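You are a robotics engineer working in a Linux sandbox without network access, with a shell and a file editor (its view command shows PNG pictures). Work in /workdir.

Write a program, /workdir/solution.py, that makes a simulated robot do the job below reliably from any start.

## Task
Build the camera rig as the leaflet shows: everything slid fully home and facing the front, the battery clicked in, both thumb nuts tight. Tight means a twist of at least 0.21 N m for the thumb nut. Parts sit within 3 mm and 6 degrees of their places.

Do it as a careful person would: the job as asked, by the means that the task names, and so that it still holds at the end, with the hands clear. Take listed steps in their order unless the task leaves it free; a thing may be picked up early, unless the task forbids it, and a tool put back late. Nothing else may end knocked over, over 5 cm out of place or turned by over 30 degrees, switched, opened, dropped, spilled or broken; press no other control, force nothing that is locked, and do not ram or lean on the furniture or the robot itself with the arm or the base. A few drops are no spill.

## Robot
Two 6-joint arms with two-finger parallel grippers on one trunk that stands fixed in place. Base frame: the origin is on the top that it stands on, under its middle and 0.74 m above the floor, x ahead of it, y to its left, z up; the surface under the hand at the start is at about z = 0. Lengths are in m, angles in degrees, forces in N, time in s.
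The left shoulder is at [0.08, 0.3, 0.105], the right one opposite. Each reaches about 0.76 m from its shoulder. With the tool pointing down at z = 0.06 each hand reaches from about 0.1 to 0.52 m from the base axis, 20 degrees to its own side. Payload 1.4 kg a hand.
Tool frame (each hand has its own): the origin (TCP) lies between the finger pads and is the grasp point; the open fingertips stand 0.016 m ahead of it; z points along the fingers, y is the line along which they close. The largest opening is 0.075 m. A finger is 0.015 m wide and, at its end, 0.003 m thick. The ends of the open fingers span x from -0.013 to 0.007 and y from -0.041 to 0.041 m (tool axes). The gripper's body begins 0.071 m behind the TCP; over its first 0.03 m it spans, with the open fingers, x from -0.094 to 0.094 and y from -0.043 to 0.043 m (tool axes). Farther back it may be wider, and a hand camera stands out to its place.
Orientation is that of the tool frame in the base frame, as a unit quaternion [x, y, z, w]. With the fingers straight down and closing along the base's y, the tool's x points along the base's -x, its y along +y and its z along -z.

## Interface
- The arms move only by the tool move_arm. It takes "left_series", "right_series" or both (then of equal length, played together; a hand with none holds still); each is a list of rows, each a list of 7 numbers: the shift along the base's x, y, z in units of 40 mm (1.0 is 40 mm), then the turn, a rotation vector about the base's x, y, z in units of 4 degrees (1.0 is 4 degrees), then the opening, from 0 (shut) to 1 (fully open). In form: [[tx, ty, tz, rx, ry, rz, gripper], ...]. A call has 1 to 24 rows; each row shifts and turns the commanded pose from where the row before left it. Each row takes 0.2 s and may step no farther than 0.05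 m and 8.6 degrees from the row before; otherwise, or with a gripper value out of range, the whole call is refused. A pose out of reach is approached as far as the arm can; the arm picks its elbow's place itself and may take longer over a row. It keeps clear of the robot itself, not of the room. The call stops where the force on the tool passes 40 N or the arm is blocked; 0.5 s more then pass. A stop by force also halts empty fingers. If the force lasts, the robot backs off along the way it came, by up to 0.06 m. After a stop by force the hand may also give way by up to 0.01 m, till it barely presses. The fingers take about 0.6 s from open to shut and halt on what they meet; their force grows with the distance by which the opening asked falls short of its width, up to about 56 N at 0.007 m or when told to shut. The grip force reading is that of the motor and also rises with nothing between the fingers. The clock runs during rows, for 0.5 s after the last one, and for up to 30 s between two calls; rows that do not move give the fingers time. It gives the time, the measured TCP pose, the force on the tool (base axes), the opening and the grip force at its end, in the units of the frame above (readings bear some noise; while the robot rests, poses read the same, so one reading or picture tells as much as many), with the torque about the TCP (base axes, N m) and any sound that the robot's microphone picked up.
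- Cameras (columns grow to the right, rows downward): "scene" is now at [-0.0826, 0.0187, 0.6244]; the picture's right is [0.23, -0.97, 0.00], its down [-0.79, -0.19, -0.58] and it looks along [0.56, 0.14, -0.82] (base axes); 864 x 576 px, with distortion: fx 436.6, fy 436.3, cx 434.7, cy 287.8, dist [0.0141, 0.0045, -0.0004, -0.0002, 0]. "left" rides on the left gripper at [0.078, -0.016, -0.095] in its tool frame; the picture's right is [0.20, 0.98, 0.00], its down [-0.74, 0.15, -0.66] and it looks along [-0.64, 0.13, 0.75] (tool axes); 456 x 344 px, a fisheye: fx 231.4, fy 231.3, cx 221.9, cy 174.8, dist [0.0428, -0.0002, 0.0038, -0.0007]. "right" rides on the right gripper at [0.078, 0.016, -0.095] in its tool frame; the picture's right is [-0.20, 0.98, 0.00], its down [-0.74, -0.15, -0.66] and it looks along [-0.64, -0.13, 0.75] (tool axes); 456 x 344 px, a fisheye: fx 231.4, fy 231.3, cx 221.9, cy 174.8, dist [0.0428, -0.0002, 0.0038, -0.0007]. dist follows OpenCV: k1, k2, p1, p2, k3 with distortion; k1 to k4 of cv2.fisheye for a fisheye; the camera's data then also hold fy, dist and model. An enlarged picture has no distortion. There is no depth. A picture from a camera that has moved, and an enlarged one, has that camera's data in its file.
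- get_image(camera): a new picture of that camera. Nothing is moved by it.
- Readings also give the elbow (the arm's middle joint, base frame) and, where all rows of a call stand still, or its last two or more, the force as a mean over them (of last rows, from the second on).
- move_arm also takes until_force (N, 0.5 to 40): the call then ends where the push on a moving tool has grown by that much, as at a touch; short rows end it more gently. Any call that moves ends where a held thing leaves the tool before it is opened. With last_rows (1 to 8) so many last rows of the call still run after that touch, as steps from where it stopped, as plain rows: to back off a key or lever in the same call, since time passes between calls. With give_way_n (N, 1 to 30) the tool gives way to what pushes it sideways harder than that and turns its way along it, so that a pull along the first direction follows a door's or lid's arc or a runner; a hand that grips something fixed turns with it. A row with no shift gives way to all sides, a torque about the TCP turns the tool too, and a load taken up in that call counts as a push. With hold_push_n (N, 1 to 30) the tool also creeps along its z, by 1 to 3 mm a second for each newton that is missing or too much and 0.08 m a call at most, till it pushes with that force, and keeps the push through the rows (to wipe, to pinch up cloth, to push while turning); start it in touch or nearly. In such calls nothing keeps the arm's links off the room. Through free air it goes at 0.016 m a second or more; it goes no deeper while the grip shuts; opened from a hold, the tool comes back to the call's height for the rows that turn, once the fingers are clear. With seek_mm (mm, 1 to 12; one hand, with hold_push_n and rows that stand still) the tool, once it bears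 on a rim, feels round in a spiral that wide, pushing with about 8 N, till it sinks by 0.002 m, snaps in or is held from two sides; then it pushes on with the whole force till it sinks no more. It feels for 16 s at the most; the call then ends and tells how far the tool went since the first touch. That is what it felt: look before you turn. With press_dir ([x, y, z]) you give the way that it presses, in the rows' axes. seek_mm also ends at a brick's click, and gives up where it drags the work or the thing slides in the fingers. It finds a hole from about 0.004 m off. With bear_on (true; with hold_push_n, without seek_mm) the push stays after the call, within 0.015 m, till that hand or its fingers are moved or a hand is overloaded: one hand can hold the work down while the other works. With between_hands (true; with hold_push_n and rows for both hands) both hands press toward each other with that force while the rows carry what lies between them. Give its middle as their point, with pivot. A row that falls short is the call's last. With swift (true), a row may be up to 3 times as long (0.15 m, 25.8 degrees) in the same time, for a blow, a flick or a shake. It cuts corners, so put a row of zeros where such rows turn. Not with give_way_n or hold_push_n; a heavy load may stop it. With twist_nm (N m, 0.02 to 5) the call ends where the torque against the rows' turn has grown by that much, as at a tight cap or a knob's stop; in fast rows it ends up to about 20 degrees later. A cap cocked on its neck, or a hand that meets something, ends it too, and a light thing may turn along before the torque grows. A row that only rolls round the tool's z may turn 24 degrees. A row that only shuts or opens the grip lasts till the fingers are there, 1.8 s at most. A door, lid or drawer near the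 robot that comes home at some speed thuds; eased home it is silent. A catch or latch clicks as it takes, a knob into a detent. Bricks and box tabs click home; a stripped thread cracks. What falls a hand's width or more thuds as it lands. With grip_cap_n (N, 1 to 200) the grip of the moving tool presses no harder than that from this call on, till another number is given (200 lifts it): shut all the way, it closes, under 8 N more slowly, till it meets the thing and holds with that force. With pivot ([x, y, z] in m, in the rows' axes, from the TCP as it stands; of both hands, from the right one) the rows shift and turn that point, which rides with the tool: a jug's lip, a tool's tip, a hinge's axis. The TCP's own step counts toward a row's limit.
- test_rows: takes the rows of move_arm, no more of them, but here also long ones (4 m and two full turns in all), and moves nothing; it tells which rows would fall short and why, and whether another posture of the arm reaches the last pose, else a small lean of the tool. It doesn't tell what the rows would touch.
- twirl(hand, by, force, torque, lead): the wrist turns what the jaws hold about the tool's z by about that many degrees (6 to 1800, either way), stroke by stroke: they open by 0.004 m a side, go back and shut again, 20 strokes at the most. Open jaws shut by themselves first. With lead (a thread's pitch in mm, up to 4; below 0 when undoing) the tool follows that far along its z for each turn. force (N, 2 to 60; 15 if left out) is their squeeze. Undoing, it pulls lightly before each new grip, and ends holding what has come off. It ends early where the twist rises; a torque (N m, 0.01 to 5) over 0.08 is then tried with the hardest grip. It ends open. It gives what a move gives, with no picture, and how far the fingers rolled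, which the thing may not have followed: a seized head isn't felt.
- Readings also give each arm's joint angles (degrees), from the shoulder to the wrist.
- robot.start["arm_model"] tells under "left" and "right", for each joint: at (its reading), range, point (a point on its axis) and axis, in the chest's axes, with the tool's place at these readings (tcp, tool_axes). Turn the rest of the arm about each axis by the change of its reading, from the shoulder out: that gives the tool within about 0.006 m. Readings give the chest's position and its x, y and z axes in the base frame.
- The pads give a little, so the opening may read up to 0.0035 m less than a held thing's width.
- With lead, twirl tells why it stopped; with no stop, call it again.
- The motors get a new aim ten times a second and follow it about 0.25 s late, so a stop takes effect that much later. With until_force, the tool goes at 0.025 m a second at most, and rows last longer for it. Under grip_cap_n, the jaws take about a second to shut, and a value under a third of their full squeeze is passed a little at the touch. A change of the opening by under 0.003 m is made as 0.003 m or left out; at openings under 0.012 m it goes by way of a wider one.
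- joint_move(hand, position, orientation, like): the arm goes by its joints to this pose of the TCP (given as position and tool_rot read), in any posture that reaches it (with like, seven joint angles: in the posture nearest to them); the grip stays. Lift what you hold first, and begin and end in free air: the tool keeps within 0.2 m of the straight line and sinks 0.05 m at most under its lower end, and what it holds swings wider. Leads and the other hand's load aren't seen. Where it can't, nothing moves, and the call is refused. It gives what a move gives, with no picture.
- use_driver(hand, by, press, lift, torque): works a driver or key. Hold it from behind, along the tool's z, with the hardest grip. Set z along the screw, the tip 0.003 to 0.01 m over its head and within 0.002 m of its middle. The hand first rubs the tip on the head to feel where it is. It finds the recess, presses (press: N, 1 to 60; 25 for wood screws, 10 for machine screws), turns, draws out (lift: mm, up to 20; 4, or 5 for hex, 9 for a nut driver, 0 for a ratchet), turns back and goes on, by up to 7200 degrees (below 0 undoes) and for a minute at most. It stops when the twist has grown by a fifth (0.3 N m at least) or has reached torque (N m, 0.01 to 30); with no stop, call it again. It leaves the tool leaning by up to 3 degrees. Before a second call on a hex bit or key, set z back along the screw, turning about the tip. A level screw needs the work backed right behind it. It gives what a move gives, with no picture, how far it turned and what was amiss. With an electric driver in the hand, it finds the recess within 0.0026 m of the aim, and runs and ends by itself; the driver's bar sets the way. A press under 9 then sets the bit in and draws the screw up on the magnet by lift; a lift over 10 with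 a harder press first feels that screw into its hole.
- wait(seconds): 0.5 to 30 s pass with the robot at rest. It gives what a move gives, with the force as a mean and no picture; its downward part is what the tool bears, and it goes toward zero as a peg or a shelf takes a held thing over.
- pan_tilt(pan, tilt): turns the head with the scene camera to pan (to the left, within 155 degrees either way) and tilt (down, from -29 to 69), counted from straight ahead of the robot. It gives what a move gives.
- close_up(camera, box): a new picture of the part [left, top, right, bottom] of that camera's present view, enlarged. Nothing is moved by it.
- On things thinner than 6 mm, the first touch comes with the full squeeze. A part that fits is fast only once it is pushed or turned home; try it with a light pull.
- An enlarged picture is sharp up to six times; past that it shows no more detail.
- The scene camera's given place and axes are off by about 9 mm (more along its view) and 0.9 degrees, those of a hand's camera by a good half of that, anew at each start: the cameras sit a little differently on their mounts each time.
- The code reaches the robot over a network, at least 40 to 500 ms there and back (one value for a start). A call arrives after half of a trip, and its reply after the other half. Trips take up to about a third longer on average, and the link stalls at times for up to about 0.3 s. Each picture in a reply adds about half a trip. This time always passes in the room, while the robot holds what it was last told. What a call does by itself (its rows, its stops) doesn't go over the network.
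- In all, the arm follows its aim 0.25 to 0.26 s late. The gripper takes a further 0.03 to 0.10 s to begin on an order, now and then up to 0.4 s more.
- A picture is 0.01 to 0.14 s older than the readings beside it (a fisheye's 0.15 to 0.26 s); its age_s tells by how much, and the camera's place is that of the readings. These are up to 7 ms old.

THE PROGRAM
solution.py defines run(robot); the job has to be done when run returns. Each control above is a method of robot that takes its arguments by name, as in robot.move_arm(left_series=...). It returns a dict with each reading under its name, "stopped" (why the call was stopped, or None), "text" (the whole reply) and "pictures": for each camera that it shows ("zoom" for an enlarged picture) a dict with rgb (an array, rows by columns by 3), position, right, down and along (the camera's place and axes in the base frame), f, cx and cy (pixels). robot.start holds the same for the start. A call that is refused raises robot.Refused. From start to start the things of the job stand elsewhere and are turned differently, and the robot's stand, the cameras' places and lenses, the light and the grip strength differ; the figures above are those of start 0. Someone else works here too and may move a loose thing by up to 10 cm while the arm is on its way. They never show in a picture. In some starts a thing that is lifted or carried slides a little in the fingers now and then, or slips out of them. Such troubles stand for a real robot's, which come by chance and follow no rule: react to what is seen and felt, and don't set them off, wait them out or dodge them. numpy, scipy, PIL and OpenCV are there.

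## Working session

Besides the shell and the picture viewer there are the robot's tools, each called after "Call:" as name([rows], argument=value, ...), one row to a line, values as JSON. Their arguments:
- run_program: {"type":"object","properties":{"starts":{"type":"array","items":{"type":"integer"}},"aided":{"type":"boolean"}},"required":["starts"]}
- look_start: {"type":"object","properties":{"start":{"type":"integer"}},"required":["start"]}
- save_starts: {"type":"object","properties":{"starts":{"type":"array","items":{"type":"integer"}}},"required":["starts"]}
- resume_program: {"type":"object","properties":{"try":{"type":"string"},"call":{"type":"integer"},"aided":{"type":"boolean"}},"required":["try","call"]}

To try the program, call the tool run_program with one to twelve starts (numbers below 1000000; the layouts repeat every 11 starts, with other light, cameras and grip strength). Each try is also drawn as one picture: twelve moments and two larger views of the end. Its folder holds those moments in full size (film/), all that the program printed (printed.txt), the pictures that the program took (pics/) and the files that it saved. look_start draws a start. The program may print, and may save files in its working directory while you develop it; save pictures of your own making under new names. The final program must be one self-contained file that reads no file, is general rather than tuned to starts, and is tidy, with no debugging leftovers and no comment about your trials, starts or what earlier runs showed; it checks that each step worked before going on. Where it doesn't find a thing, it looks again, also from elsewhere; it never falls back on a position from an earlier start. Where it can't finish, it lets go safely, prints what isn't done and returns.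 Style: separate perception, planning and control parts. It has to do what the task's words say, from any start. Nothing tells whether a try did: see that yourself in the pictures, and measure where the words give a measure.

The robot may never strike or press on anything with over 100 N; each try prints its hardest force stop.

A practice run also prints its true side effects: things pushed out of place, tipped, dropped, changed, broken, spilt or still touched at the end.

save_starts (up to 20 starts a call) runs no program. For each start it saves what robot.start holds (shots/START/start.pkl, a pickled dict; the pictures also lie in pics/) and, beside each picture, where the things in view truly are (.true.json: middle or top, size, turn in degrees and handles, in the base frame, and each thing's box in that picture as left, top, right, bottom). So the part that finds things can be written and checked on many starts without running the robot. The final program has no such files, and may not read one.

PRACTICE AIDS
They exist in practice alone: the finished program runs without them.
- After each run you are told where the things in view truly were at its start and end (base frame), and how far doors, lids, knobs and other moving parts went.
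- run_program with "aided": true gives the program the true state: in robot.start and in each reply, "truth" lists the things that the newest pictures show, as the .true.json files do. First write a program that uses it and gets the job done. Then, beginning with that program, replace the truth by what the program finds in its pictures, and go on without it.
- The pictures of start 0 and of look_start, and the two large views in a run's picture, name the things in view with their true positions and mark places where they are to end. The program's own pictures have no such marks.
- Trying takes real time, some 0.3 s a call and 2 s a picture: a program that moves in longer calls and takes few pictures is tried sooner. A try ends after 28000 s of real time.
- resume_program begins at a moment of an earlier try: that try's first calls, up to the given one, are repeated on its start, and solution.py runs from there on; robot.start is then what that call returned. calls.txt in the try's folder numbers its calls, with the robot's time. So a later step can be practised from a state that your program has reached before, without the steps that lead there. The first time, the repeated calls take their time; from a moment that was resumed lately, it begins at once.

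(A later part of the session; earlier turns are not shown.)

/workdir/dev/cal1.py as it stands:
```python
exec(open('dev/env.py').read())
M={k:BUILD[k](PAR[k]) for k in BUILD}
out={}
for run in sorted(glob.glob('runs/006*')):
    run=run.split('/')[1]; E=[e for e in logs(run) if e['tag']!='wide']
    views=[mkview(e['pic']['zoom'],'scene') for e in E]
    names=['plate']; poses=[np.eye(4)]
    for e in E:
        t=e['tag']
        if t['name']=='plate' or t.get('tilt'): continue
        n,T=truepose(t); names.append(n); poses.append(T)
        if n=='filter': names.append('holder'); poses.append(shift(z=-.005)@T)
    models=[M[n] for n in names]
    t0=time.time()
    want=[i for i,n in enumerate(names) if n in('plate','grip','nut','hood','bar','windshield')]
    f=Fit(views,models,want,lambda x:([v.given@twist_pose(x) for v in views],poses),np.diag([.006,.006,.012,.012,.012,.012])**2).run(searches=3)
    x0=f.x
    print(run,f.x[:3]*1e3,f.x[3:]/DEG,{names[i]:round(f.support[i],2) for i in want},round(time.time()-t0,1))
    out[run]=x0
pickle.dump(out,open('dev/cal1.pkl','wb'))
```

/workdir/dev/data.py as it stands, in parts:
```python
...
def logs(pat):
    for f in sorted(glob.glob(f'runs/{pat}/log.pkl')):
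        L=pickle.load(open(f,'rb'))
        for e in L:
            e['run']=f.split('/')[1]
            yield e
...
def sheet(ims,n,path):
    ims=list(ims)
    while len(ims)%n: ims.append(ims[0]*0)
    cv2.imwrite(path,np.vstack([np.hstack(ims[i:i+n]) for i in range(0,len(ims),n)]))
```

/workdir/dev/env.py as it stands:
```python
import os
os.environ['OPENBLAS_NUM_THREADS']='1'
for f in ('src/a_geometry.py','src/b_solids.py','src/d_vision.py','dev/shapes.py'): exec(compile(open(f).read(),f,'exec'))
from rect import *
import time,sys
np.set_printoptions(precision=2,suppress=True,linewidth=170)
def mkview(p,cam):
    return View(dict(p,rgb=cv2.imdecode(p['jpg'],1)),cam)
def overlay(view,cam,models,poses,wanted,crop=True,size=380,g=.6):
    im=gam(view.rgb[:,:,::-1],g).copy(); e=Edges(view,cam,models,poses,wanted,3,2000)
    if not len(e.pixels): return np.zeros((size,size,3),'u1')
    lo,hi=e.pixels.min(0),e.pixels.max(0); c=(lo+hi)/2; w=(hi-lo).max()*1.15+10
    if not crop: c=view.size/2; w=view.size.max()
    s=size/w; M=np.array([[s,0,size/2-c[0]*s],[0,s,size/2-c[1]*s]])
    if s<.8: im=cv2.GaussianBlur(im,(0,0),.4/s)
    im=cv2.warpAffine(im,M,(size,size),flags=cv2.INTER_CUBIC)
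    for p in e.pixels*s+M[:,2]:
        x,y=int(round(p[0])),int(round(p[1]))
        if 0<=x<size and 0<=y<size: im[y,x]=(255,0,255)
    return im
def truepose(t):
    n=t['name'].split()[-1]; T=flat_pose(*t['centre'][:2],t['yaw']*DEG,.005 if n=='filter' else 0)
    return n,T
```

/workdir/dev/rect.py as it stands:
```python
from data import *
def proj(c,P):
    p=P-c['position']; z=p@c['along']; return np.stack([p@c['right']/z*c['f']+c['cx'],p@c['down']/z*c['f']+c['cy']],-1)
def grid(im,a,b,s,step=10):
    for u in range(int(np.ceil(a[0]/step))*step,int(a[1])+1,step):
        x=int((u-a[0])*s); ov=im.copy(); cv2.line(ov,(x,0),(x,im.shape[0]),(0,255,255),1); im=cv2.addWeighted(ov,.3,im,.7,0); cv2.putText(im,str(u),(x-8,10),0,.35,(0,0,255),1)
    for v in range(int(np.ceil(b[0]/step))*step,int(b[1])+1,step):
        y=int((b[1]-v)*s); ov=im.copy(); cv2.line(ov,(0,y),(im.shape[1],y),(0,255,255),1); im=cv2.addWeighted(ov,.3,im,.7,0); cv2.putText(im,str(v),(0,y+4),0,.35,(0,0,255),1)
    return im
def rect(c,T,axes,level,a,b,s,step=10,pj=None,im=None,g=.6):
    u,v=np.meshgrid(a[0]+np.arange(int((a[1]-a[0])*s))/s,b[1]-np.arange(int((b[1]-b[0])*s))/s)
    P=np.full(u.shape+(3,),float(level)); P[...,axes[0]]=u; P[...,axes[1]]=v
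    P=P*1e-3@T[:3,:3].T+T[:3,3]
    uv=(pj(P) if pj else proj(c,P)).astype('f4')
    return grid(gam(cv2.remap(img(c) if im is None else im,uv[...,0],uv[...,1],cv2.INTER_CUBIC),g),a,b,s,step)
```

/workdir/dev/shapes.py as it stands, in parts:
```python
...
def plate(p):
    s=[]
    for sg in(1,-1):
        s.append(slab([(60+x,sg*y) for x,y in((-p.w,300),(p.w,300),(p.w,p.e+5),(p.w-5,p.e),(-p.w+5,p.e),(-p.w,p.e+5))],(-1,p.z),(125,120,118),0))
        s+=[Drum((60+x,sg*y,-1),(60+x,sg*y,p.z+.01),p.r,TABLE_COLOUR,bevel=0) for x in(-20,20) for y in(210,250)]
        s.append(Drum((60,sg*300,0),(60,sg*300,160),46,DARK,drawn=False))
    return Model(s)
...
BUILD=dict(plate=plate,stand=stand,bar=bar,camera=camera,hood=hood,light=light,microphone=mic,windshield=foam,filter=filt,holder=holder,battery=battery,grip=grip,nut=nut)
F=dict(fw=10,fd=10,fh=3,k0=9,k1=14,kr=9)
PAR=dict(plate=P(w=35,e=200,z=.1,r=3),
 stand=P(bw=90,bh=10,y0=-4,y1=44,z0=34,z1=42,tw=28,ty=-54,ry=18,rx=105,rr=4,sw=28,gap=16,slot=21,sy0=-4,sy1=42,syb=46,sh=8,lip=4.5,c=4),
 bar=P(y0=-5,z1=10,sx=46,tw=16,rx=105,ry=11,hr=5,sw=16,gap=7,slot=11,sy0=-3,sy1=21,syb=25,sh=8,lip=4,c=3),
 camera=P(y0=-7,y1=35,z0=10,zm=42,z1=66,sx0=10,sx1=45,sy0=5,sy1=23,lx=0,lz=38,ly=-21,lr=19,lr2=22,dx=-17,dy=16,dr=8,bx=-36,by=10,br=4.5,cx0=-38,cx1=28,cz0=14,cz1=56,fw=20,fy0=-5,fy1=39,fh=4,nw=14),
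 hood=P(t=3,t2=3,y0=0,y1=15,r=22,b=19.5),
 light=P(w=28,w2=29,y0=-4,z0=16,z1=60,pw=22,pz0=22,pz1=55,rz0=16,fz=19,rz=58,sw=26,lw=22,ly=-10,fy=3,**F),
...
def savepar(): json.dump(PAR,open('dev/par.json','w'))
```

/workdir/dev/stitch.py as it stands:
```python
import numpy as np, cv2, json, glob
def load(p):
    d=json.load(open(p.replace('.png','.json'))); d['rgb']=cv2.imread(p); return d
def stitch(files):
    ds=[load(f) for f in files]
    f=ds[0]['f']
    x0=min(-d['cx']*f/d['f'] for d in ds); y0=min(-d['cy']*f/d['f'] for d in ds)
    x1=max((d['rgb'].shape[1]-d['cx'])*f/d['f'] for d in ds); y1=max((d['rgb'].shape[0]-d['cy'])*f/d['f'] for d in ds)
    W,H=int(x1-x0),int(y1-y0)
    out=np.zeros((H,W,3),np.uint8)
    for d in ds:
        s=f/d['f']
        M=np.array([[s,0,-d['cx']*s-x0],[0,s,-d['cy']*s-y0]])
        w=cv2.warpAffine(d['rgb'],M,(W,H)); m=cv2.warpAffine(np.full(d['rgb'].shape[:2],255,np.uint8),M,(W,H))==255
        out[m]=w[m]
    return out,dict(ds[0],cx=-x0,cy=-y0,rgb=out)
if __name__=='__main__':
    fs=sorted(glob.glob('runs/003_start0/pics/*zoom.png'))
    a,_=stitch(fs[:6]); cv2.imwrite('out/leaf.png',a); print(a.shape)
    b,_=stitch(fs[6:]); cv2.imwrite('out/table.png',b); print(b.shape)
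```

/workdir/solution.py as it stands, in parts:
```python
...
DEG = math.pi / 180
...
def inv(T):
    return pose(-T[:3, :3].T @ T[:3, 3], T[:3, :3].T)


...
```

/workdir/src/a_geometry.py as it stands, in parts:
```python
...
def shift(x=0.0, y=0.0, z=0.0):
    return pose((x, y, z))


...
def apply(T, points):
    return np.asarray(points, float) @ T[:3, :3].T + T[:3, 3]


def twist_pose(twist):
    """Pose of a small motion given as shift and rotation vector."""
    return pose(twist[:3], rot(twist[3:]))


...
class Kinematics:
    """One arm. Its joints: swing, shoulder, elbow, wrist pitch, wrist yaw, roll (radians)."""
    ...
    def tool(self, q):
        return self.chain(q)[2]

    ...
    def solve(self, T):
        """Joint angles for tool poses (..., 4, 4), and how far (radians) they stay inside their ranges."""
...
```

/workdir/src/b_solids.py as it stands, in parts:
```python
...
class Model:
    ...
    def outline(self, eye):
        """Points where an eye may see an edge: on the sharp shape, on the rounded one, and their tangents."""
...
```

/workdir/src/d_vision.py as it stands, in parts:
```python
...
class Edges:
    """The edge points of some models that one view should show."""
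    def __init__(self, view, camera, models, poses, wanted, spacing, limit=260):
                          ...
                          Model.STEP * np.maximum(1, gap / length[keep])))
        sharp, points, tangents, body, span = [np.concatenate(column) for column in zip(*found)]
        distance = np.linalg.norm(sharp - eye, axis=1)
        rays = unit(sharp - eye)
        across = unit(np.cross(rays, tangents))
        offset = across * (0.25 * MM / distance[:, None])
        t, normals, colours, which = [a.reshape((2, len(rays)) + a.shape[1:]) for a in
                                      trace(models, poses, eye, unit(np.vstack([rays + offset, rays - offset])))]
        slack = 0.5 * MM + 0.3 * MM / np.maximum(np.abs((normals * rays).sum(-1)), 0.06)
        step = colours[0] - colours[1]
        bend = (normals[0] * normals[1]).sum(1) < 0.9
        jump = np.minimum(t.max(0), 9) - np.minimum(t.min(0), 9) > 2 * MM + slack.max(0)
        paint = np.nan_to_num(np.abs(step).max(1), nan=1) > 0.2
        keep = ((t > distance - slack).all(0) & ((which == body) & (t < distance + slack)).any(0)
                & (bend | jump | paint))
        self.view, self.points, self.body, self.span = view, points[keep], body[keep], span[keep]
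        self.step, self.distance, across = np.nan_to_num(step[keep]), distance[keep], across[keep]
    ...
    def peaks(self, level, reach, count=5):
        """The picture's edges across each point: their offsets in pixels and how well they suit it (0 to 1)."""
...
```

```bash
cd /workdir; cat > dev/obs.py <<'E'
exec(open('dev/env.py').read())
def scene_obs():
    cal=pickle.load(open('dev/cal1.pkl','rb')); O=[]
    for run in cal:
        E=[e for e in logs(run) if e['tag']!='wide']
        things=[]
        for e in E:
            t=e['tag']
            if t['name']=='plate' or t.get('tilt'): continue
            n,T=truepose(t); things.append((n,T))
            if n=='filter': things.append(('holder',shift(z=-.005)@T))
        for e in E:
            t=e['tag']
            if t.get('tilt'): continue
            v=mkview(e['pic']['zoom'],'scene'); cam=v.given@twist_pose(cal[run])
            L=[('plate',np.eye(4))] if t['name']=='plate' else [truepose(t)]
            if L[0][0]=='filter': L.append(('holder',shift(z=-.005)@L[0][1]))
            for n,T in L:
                O.append(dict(run=run,name=n,T=T,view=v,cam=cam,others=[(a,b) for a,b in things if not(a==n and np.allclose(b,T)) and np.linalg.norm(b[:2,3]-T[:2,3])<.25]))
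    return O
E
cat > dev/show.py <<'E'
exec(open('dev/obs.py').read())
M={k:BUILD[k](PAR[k]) for k in BUILD}; O=scene_obs(); ims=[]; size=int(sys.argv[1]); n=int(sys.argv[2])
for a in sys.argv[3:]:
    name,idx=a.split(':'); L=[o for o in O if o['name']==name]
    for i in idx:
        o=L[int(i)]; ims.append(overlay(o['view'],o['cam'],[M[name]]+[M[a] for a,b in o['others']],[o['T']]+[b for a,b in o['others']],[0],size=size))
sheet(ims,n,'out/a.png')
E
python3 dev/show.py 480 4 stand:0246 camera:2346 light:1356
```

```text
(no output)
```

View /workdir/out/a.png

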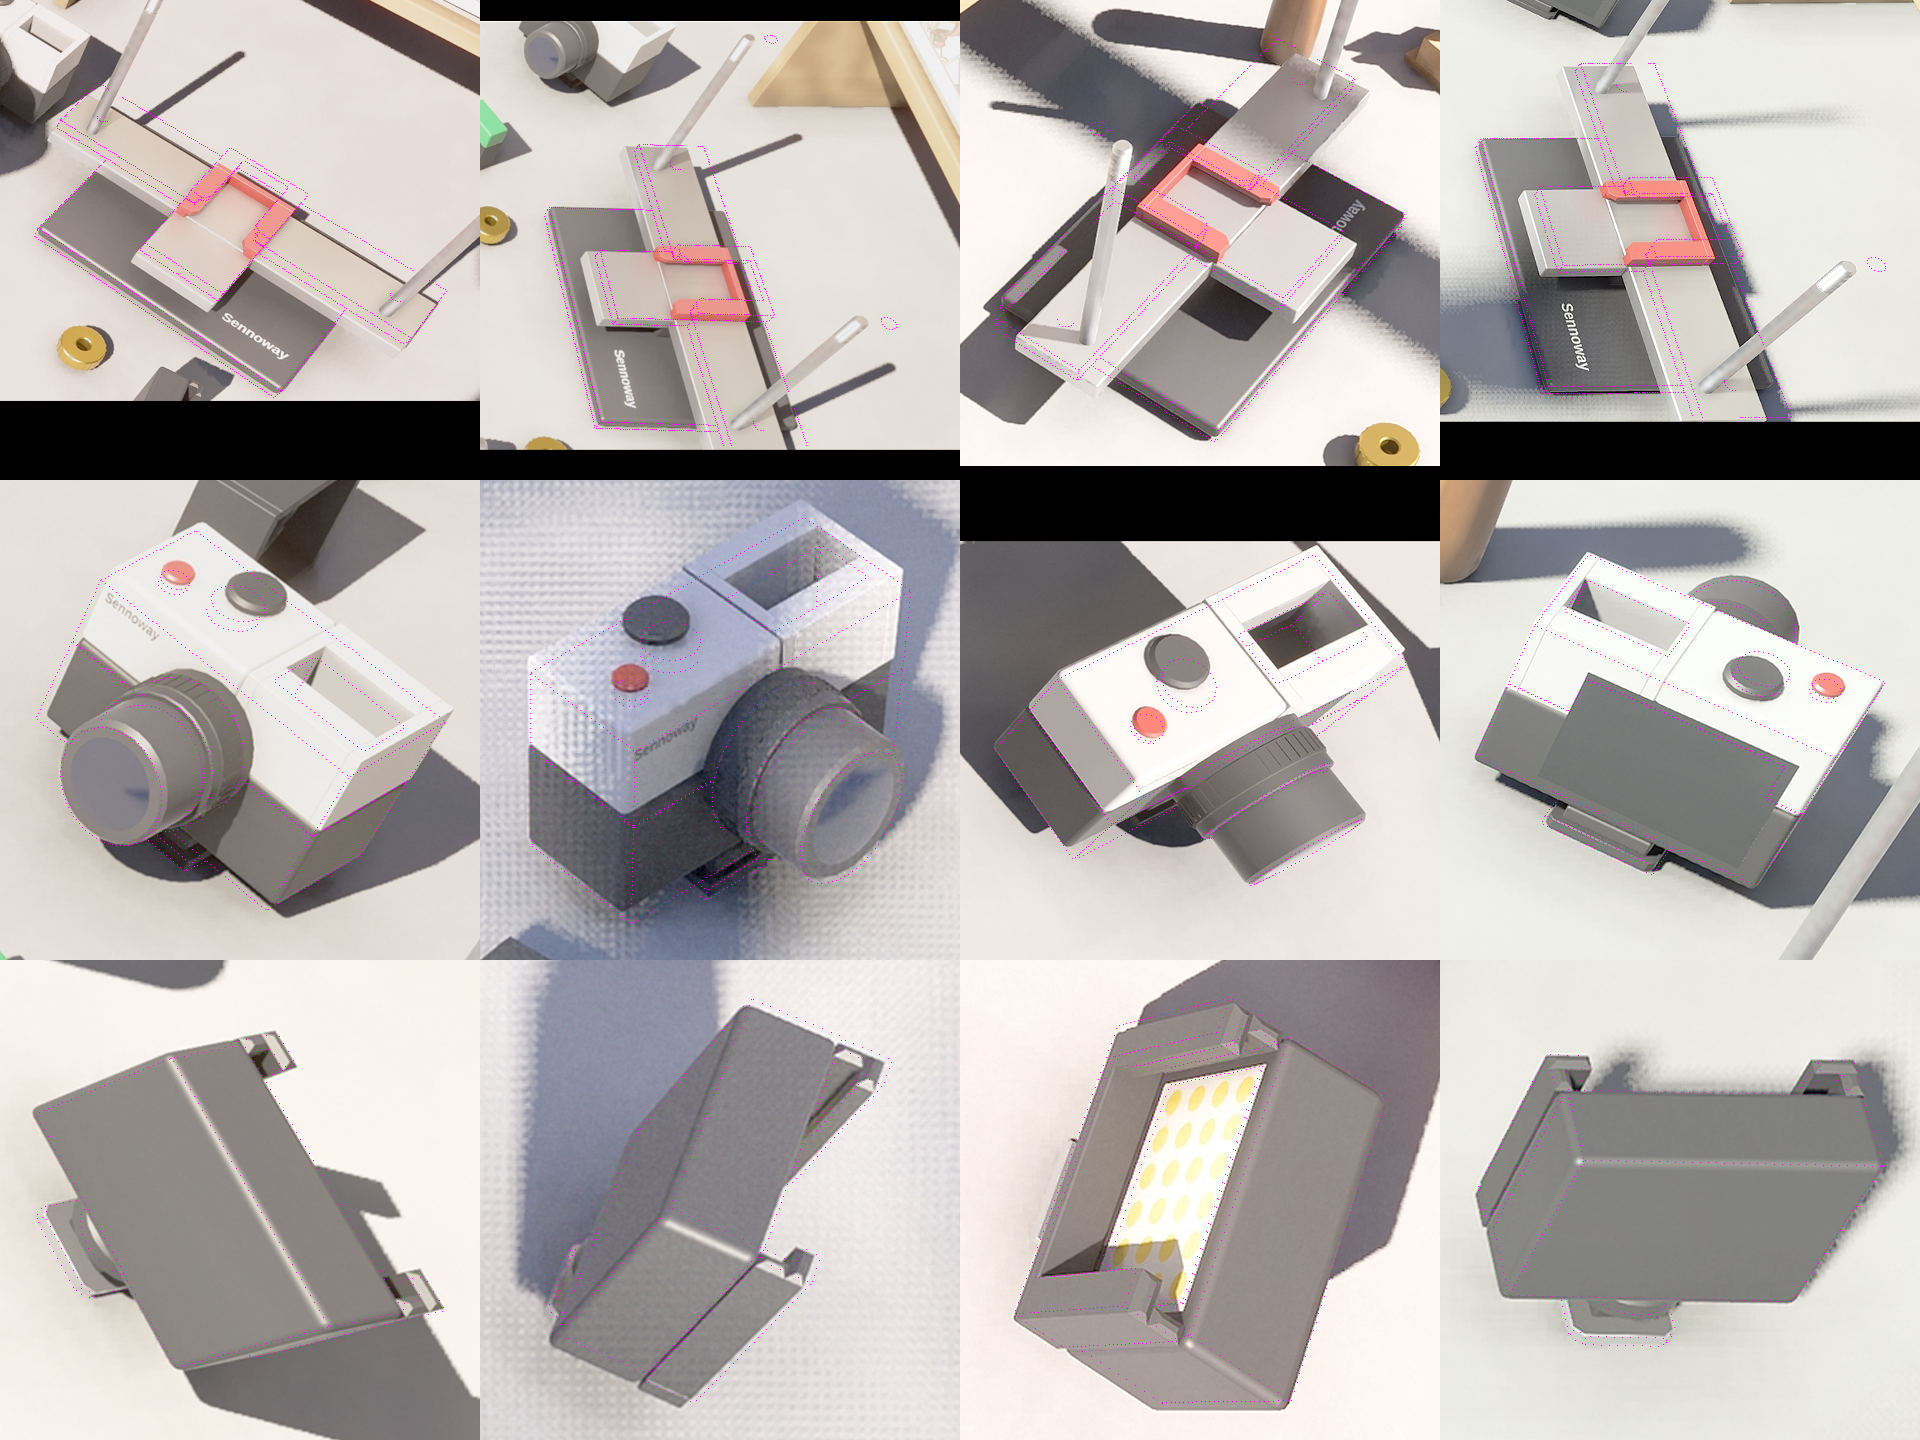

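```bash
cd /workdir; sed -i 's|slack = 0.5 \* MM + 0.3 \* MM / np.maximum|slack = 0.5 * MM + 0.6 * MM / np.maximum|' src/d_vision.py
cat > dev/tune.py <<'E'
exec(open('dev/obs.py').read())
from scipy.spatial import cKDTree
def tune(name,O,keys=None,sig=3.,rounds=(3,2,1,.6),posesig=(.0004,.0004,.0002,.0,.0,.3*DEG),quiet=False):
    M={k:BUILD[k](PAR[k]) for k in BUILD}; p=PAR[name]; keys=keys or list(p); L=[o for o in O if o['name']==name]; n=len(keys)
    p0=np.array([p[k] for k in keys],float); loc=np.zeros((len(L),6))
    for rng in rounds:
        m=BUILD[name](p); mp=[BUILD[name](P(p,**{k:p[k]+.003})) for k in keys]
        S=[];Of=[];W=[];Wo=[];Id=[];SL=[]
        for j,o in enumerate(L):
            T=o['T']@twist_pose(loc[j]); e=Edges(o['view'],o['cam'],[m]+[M[a] if isinstance(a,str) else a for a,b in o['others']],[T]+[b for a,b in o['others']],[0],4,500)
            if len(e.points)<3: continue
            eye=apply(inv(T),o['cam'][:3,3]); pts=apply(inv(T),e.points); g=e.gradient@T[:3,:3]
            sl=np.zeros((len(pts),n))
            for k,mk in enumerate(mp):
                q=mk.outline(eye)[1]; d,i=cKDTree(q).query(pts); sl[:,k]=np.where(d<2e-5,((q[i]-pts)*g).sum(1)/.003,0)
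            pm=np.linalg.norm(g,axis=1); reach=np.median(pm)*rng*2e-3+3; lev=int(np.clip(np.ceil(np.log2(reach/25)),0,2))
            of,w=e.peaks(lev,int(reach/2**lev)+1,8); noise=np.hypot(.8*2**lev,.2e-3*pm)[:,None]
            S.append(sl/noise);Of.append(of/noise);W.append(w);Id.append(np.full(len(pts),j));SL.append(np.hstack([g,np.cross(pts,g)])/noise); Wo.append(np.minimum(e.span/.004,1))
        S,Of,W,Id,SL,Wo=[np.concatenate(a) for a in(S,Of,W,Id,SL,Wo)]
        def val(d,rows=slice(None),wd=1.2): return (np.log(.25+(W[rows]*np.exp(-.5*((Of[rows]-d[:,None])/wd)**2)).max(1))*Wo[rows]).sum()
        x=np.zeros(n); cur=np.array([p[k] for k in keys],float)
        for sweep in range(3 if rng>.9 else 0):
            for k in range(n):
                rows=np.abs(S[:,k])>.02; d=S[rows]@x; c=np.linspace(-2*rng,2*rng,41)
                v=[val(d+S[rows,k]*(t-x[k]),rows)-.5*((cur[k]+t-p0[k])/sig)**2*4 for t in c]; x[k]=c[np.argmax(v)]
        A=np.zeros((len(S),n+6*len(L))); A[:,:n]=S
        for j in range(len(L)): A[Id==j,n+6*j:n+6*j+6]=SL[Id==j]
        ps=np.r_[np.full(n,sig),np.concatenate([np.array(o.get('sig',posesig))+1e-6 for o in L])]; off=np.r_[cur-p0,loc.ravel()]; y=np.r_[x,np.zeros(6*len(L))]
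        for wd in(1.6,1.3,1,1,1,1):
            near=W*np.exp(-.5*((Of-(A@y)[:,None])/wd)**2); tr=near/(near.sum(1,keepdims=True)+.25)*Wo[:,None]
            H=A.T@(A*tr.sum(1)[:,None])+np.diag(ps**-2.); y=np.linalg.solve(H,A.T@(tr*Of).sum(1)-off/ps**2)
        for k,v in zip(keys,cur+y[:n]): p[k]=round(float(v),2)
        loc+=y[n:].reshape(-1,6)
    sd=np.sqrt(np.diag(np.linalg.inv(H)))[:n]; m=near.max(1)
    if not quiet: print(name,f'{m.mean():.2f}',' '.join(f"{k}={p[k]:.1f}"+('?' if s>.3 or (m*np.abs(S[:,i])).sum()<.25*np.abs(S[:,i]).sum() else '') for i,(k,s) in enumerate(zip(keys,sd))))
    for o,l in zip(L,loc): o['Tfit']=o['T']@twist_pose(l)
if __name__=='__main__' and len(sys.argv)>1:
    O=scene_obs()
    for a in sys.argv[1:]:
        name,*sets=a.split(',')
        for s in sets: k,v=s.split('='); PAR[name][k]=float(v)
        tune(name,O)
    savepar()
E
sed -i "s/'grip','nut','hood','bar','windshield')/'grip','nut','hood','bar','windshield','stand','camera','light','microphone')/" dev/cal1.py
time python3 dev/tune.py plate stand,y0=-10,y1=36,ty=-58,ry=13,sy0=-10,sy1=33,syb=37,z1=40,z0=30 camera,y0=-5,y1=35,dy=18,z1=67,cx0=-35,cx1=35 hood light microphone windshield filter holder battery grip nut bar
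```

```text
Traceback (most recent call last):
  File "/workdir/dev/tune.py", line 42, in <module>
    tune(name,O)
    ~~~~^^^^^^^^
  File "/workdir/dev/tune.py", line 19, in tune
    S,Of,W,Id,SL,Wo=[np.concatenate(a) for a in(S,Of,W,Id,SL,Wo)]
                     ~~~~~~~~~~~~~~^^^
ValueError: need at least one array to concatenate

real	0m2.627s
user	0m2.192s
sys	0m0.293s
```

```bash
cd /workdir; sed -i 's/(-1,p.z),(125/(-1,.1),(125/; s/sg\*y,p.z+.01)/sg*y,.11)/; s/e=200,z=.1,r=3/e=200,r=3/' dev/shapes.py
time python3 dev/tune.py plate stand,y0=-10,y1=36,ty=-58,ry=13,sy0=-10,sy1=33,syb=37,z1=40,z0=30 camera,y0=-5,y1=35,dy=18,z1=67,cx0=-35,cx1=35 hood light microphone windshield filter holder battery grip nut bar 2>&1 | tail -20
```

```text
plate 0.69 w=35.0 e=200.5 r=2.8
stand 0.62 bw=89.8 bh=11.3 y0=-15.4 y1=32.1 z0=30.9 z1=40.0 tw=28.3 ty=-63.4 ry=4.9 rx=105.1 rr=4.0 sw=27.7 gap=15.7 slot=18.5 sy0=-17.1 sy1=27.2 syb=32.1 sh=8.1 lip=8.0 c=3.4
camera 0.53 y0=-4.0 y1=36.0 z0=10.0 zm=42.1 z1=69.5 sx0=10.5 sx1=45.1 sy0=7.7 sy1=24.4 lx=-0.1 lz=39.4 ly=-21.9 lr=20.1 lr2=22.1 dx=-16.4 dy=22.6 dr=9.2 bx=-36.3 by=9.8 br=4.5 cx0=-35.8? cx1=35.1? cz0=14.0? cz1=59.9 fw=19.2 fy0=-5.7 fy1=38.0 fh=0.2 nw=14.0?
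hood 0.53 t=3.5 t2=3.4 y0=-1.1 y1=15.2 r=20.3 b=20.3
light 0.60 w=28.9 w2=29.1 y0=-4.8 z0=15.8 z1=59.4 pw=23.1 pz0=20.6? pz1=57.0 rz0=15.6 fz=15.8 rz=58.7 sw=25.5 lw=21.0 ly=-9.7 fy=1.6 fw=10.0 fd=10.4 fh=3.4 k0=8.6? k1=13.7? kr=11.0
microphone 0.48 z=33.0 y0=-1.7 y1=14.6 r0=9.1 r1=10.2 fy=5.9 fw=8.7 fd=11.3 fh=0.6 k0=14.2 k1=14.4 kr=10.2
windshield 0.46 y0=-19.4? r=15.9 b=8.4 bv=12.8
filter 0.42 t=2.3 h=44.0 h2=44.0? w=13.0
holder 0.59 h=4.2 w=36.1 g=2.7 d=12.0 gw=25.9
battery 0.46 w=17.3 d=7.8 h=27.5 bv=1.7
grip 0.47 r=14.5 b=4.7 bv=1.5
nut 0.64 h=2.7 r=14.2 r2=9.0? b=4.1 bv=3.4
bar 0.62 y0=-5.0 z1=11.9 sx=45.0 tw=15.5 rx=105.0 ry=10.9 hr=4.7 sw=15.5 gap=6.7 slot=12.2 sy0=0.0 sy1=22.3 syb=26.2 sh=6.2 lip=4.5 c=3.6
real	0m18.656s
user	0m17.159s
sys	0m0.828s
```

```bash
cd /workdir; python3 dev/cal1.py >/dev/null; python3 dev/tune.py stand,lip=5,sy0=-16,slot=20 camera,fh=4,lz=39,ly=-20 hood,r=23 light,fz=19,fh=3 microphone,fh=3,k0=9,fw=10,fd=10,kr=11,z=34 windshield,bv=3,r=15,b=9 filter,t=1.5 holder battery grip nut,bv=.8,h=4 bar,z1=10,sh=8,sy0=-3; python3 dev/show.py 390 5 stand:4 bar:2 hood:06 microphone:02 windshield:25 filter:4 grip:1 nut:1 battery:0 camera:26 light:5
```

```text
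stand 0.64 bw=89.7 bh=11.3 y0=-15.4 y1=32.1 z0=30.9 z1=40.0 tw=28.2 ty=-63.3 ry=4.8 rx=105.0 rr=4.0 sw=27.6 gap=15.7 slot=21.1 sy0=-17.0 sy1=27.2 syb=32.1 sh=8.2 lip=3.6 c=3.4
camera 0.54 y0=-4.0 y1=35.8 z0=9.8 zm=42.0 z1=69.3 sx0=10.5 sx1=45.1 sy0=7.6 sy1=24.2 lx=-0.1 lz=39.4 ly=-21.9 lr=20.1 lr2=22.1 dx=-16.3 dy=22.4 dr=9.2 bx=-36.2 by=9.7 br=4.5 cx0=-42.0 cx1=35.4? cz0=14.0? cz1=59.7 fw=19.1 fy0=-6.2 fy1=38.0 fh=4.2 nw=14.0?
hood 0.53 t=3.4 t2=3.3 y0=-1.3 y1=14.4 r=23.6 b=20.1
light 0.59 w=28.9 w2=29.1 y0=-4.8 z0=15.9 z1=59.5 pw=23.0 pz0=21.0? pz1=57.1 rz0=15.8 fz=20.5 rz=58.9 sw=25.4 lw=21.0 ly=-9.6 fy=1.7 fw=9.9 fd=10.3 fh=3.4 k0=8.4? k1=13.5? kr=10.8
microphone 0.49 z=33.8 y0=-1.7 y1=14.5 r0=9.1 r1=10.2 fy=5.8 fw=9.9 fd=10.9 fh=3.4 k0=8.0 k1=16.5 kr=11.1
windshield 0.51 y0=-17.1? r=15.9 b=13.9 bv=12.1
filter 0.46 t=2.3 h=44.1 h2=43.4 w=13.0
holder 0.59 h=4.2 w=36.1 g=2.6 d=11.9 gw=25.9
battery 0.49 w=17.3 d=7.9 h=28.6 bv=1.1
grip 0.48 r=14.5 b=4.8 bv=1.4
nut 0.66 h=6.0 r=14.2 r2=8.0 b=3.9 bv=1.3
bar 0.64 y0=-5.0 z1=11.9 sx=45.0 tw=15.5 rx=104.9 ry=11.0 hr=4.7 sw=15.5 gap=6.7 slot=12.1 sy0=-0.0 sy1=22.3 syb=26.2 sh=6.2 lip=4.5 c=3.5
```

View /workdir/out/a.png

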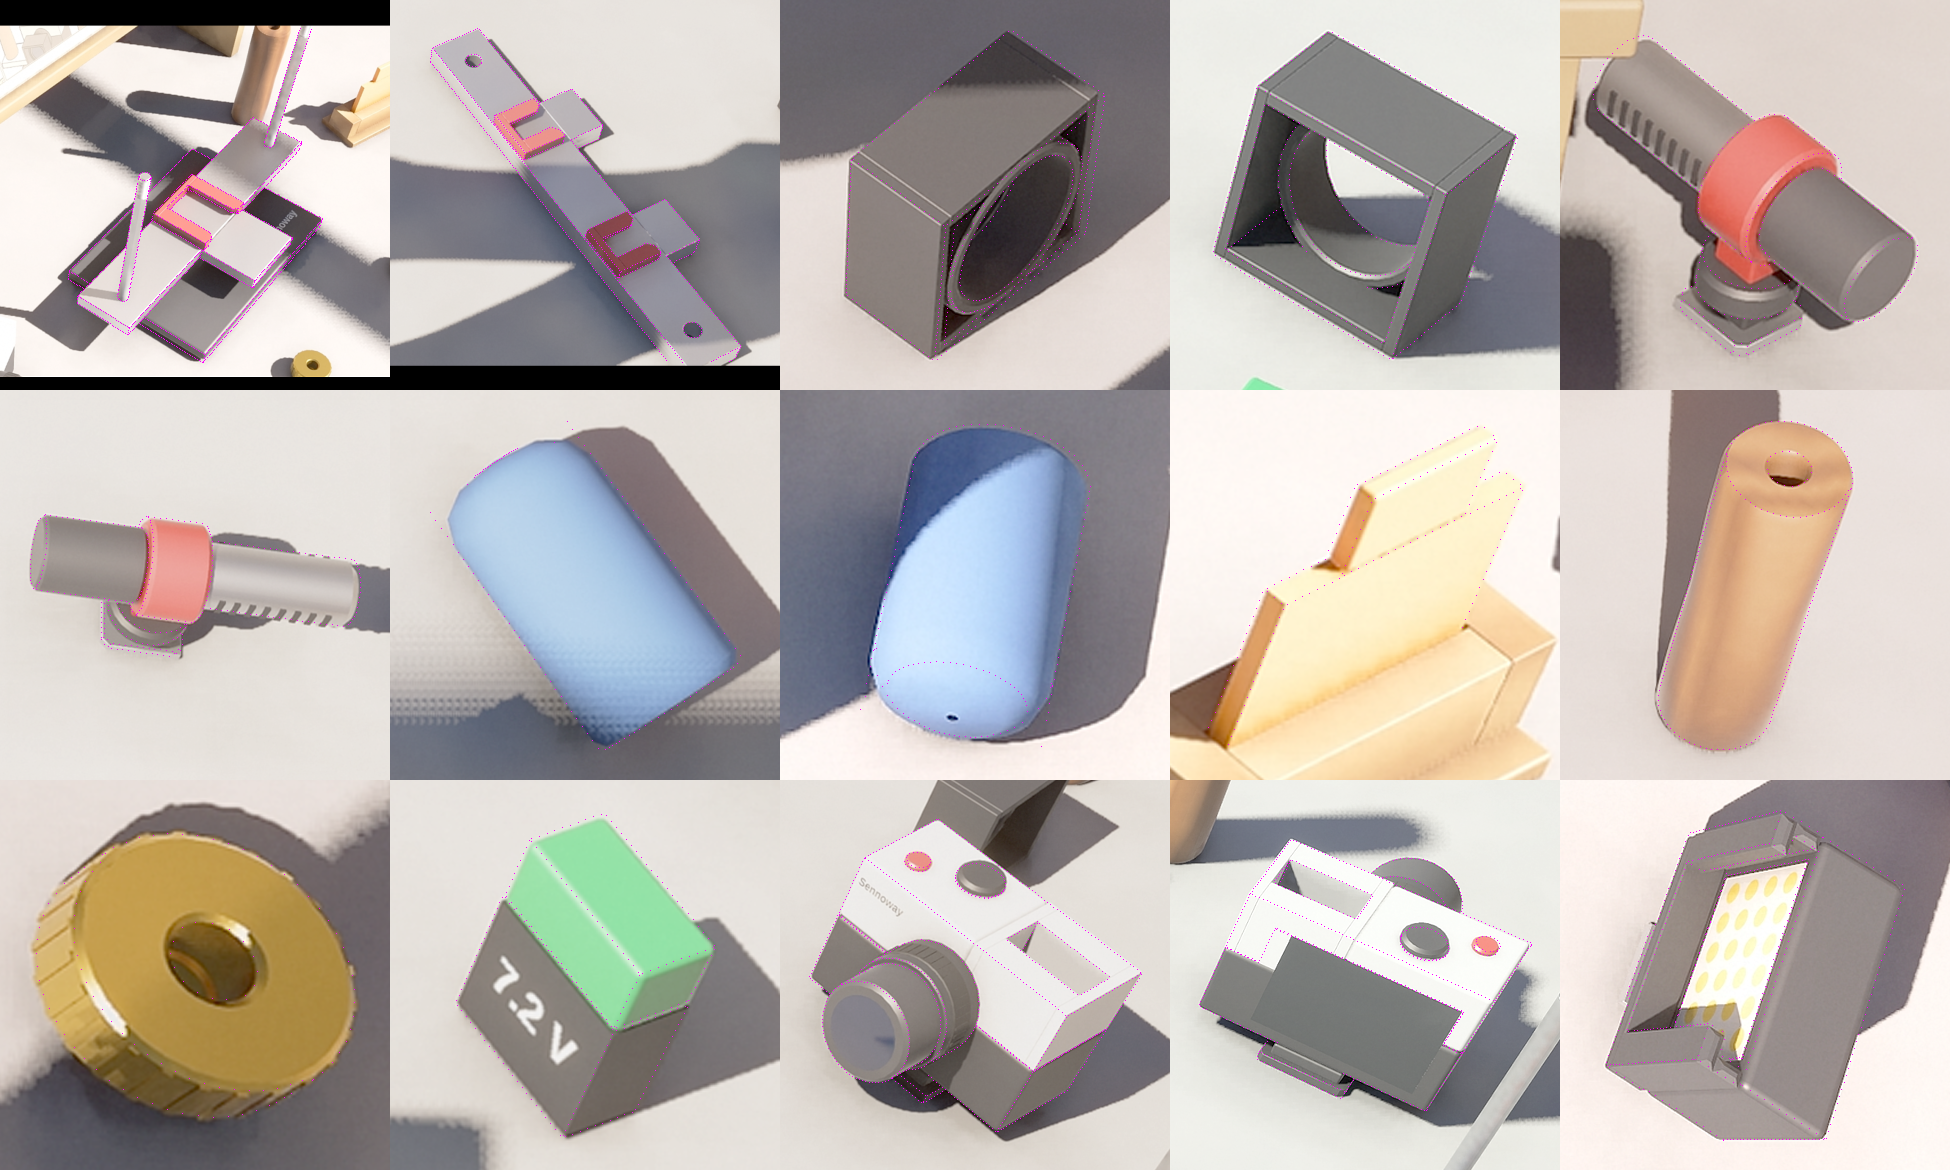

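```bash
cd /workdir; cat > dev/g1.py <<'E'
exec(open('dev/env.py').read())
from stitch import load
d=pickle.load(open('shots/1/start.pkl','rb')); K=Kinematics('left',d['arm_model']['left'])
Q=np.array([[-39.3,-10.2,88.9,10,.1,-.6],[-39.8,-10.2,89.6,10.1,.1,89.5],[-30.4,-10.1,90.4,9,-69.5,0],[-30.3,-10.1,90.3,10,-69.5,89.9]])*DEG
ims=[]
def R(i,axes,level,a,b):
    c=load(f'runs/005_start1/pics/0{39+3*i}_zoom.png'); im=c['rgb']; c={k:np.array(v) for k,v in c.items()}
    return rect(c,K.tool(Q[i]),axes,level,a,b,3.5,im=im,g=.8)
ims=[R(2,(2,0),-37.5,(-130,40),(-120,40)),R(2,(2,0),37.5,(-130,40),(-120,40)),R(3,(2,1),-90,(-130,40),(-80,80))]
sheet(ims,3,'out/a.png')
ims=[]
for s in (1,3,7):
    d=pickle.load(open(f'shots/{s}/start.pkl','rb'))
    ims.append(cv2.resize(gam(d['pictures']['left']['rgb'][:,:,::-1],.8),(595,449),interpolation=cv2.INTER_CUBIC))
cv2.imwrite('out/a.png',np.vstack([cv2.imread('out/a.png'),np.hstack(ims)]))
E
python3 dev/g1.py
```

```text
(no output)
```

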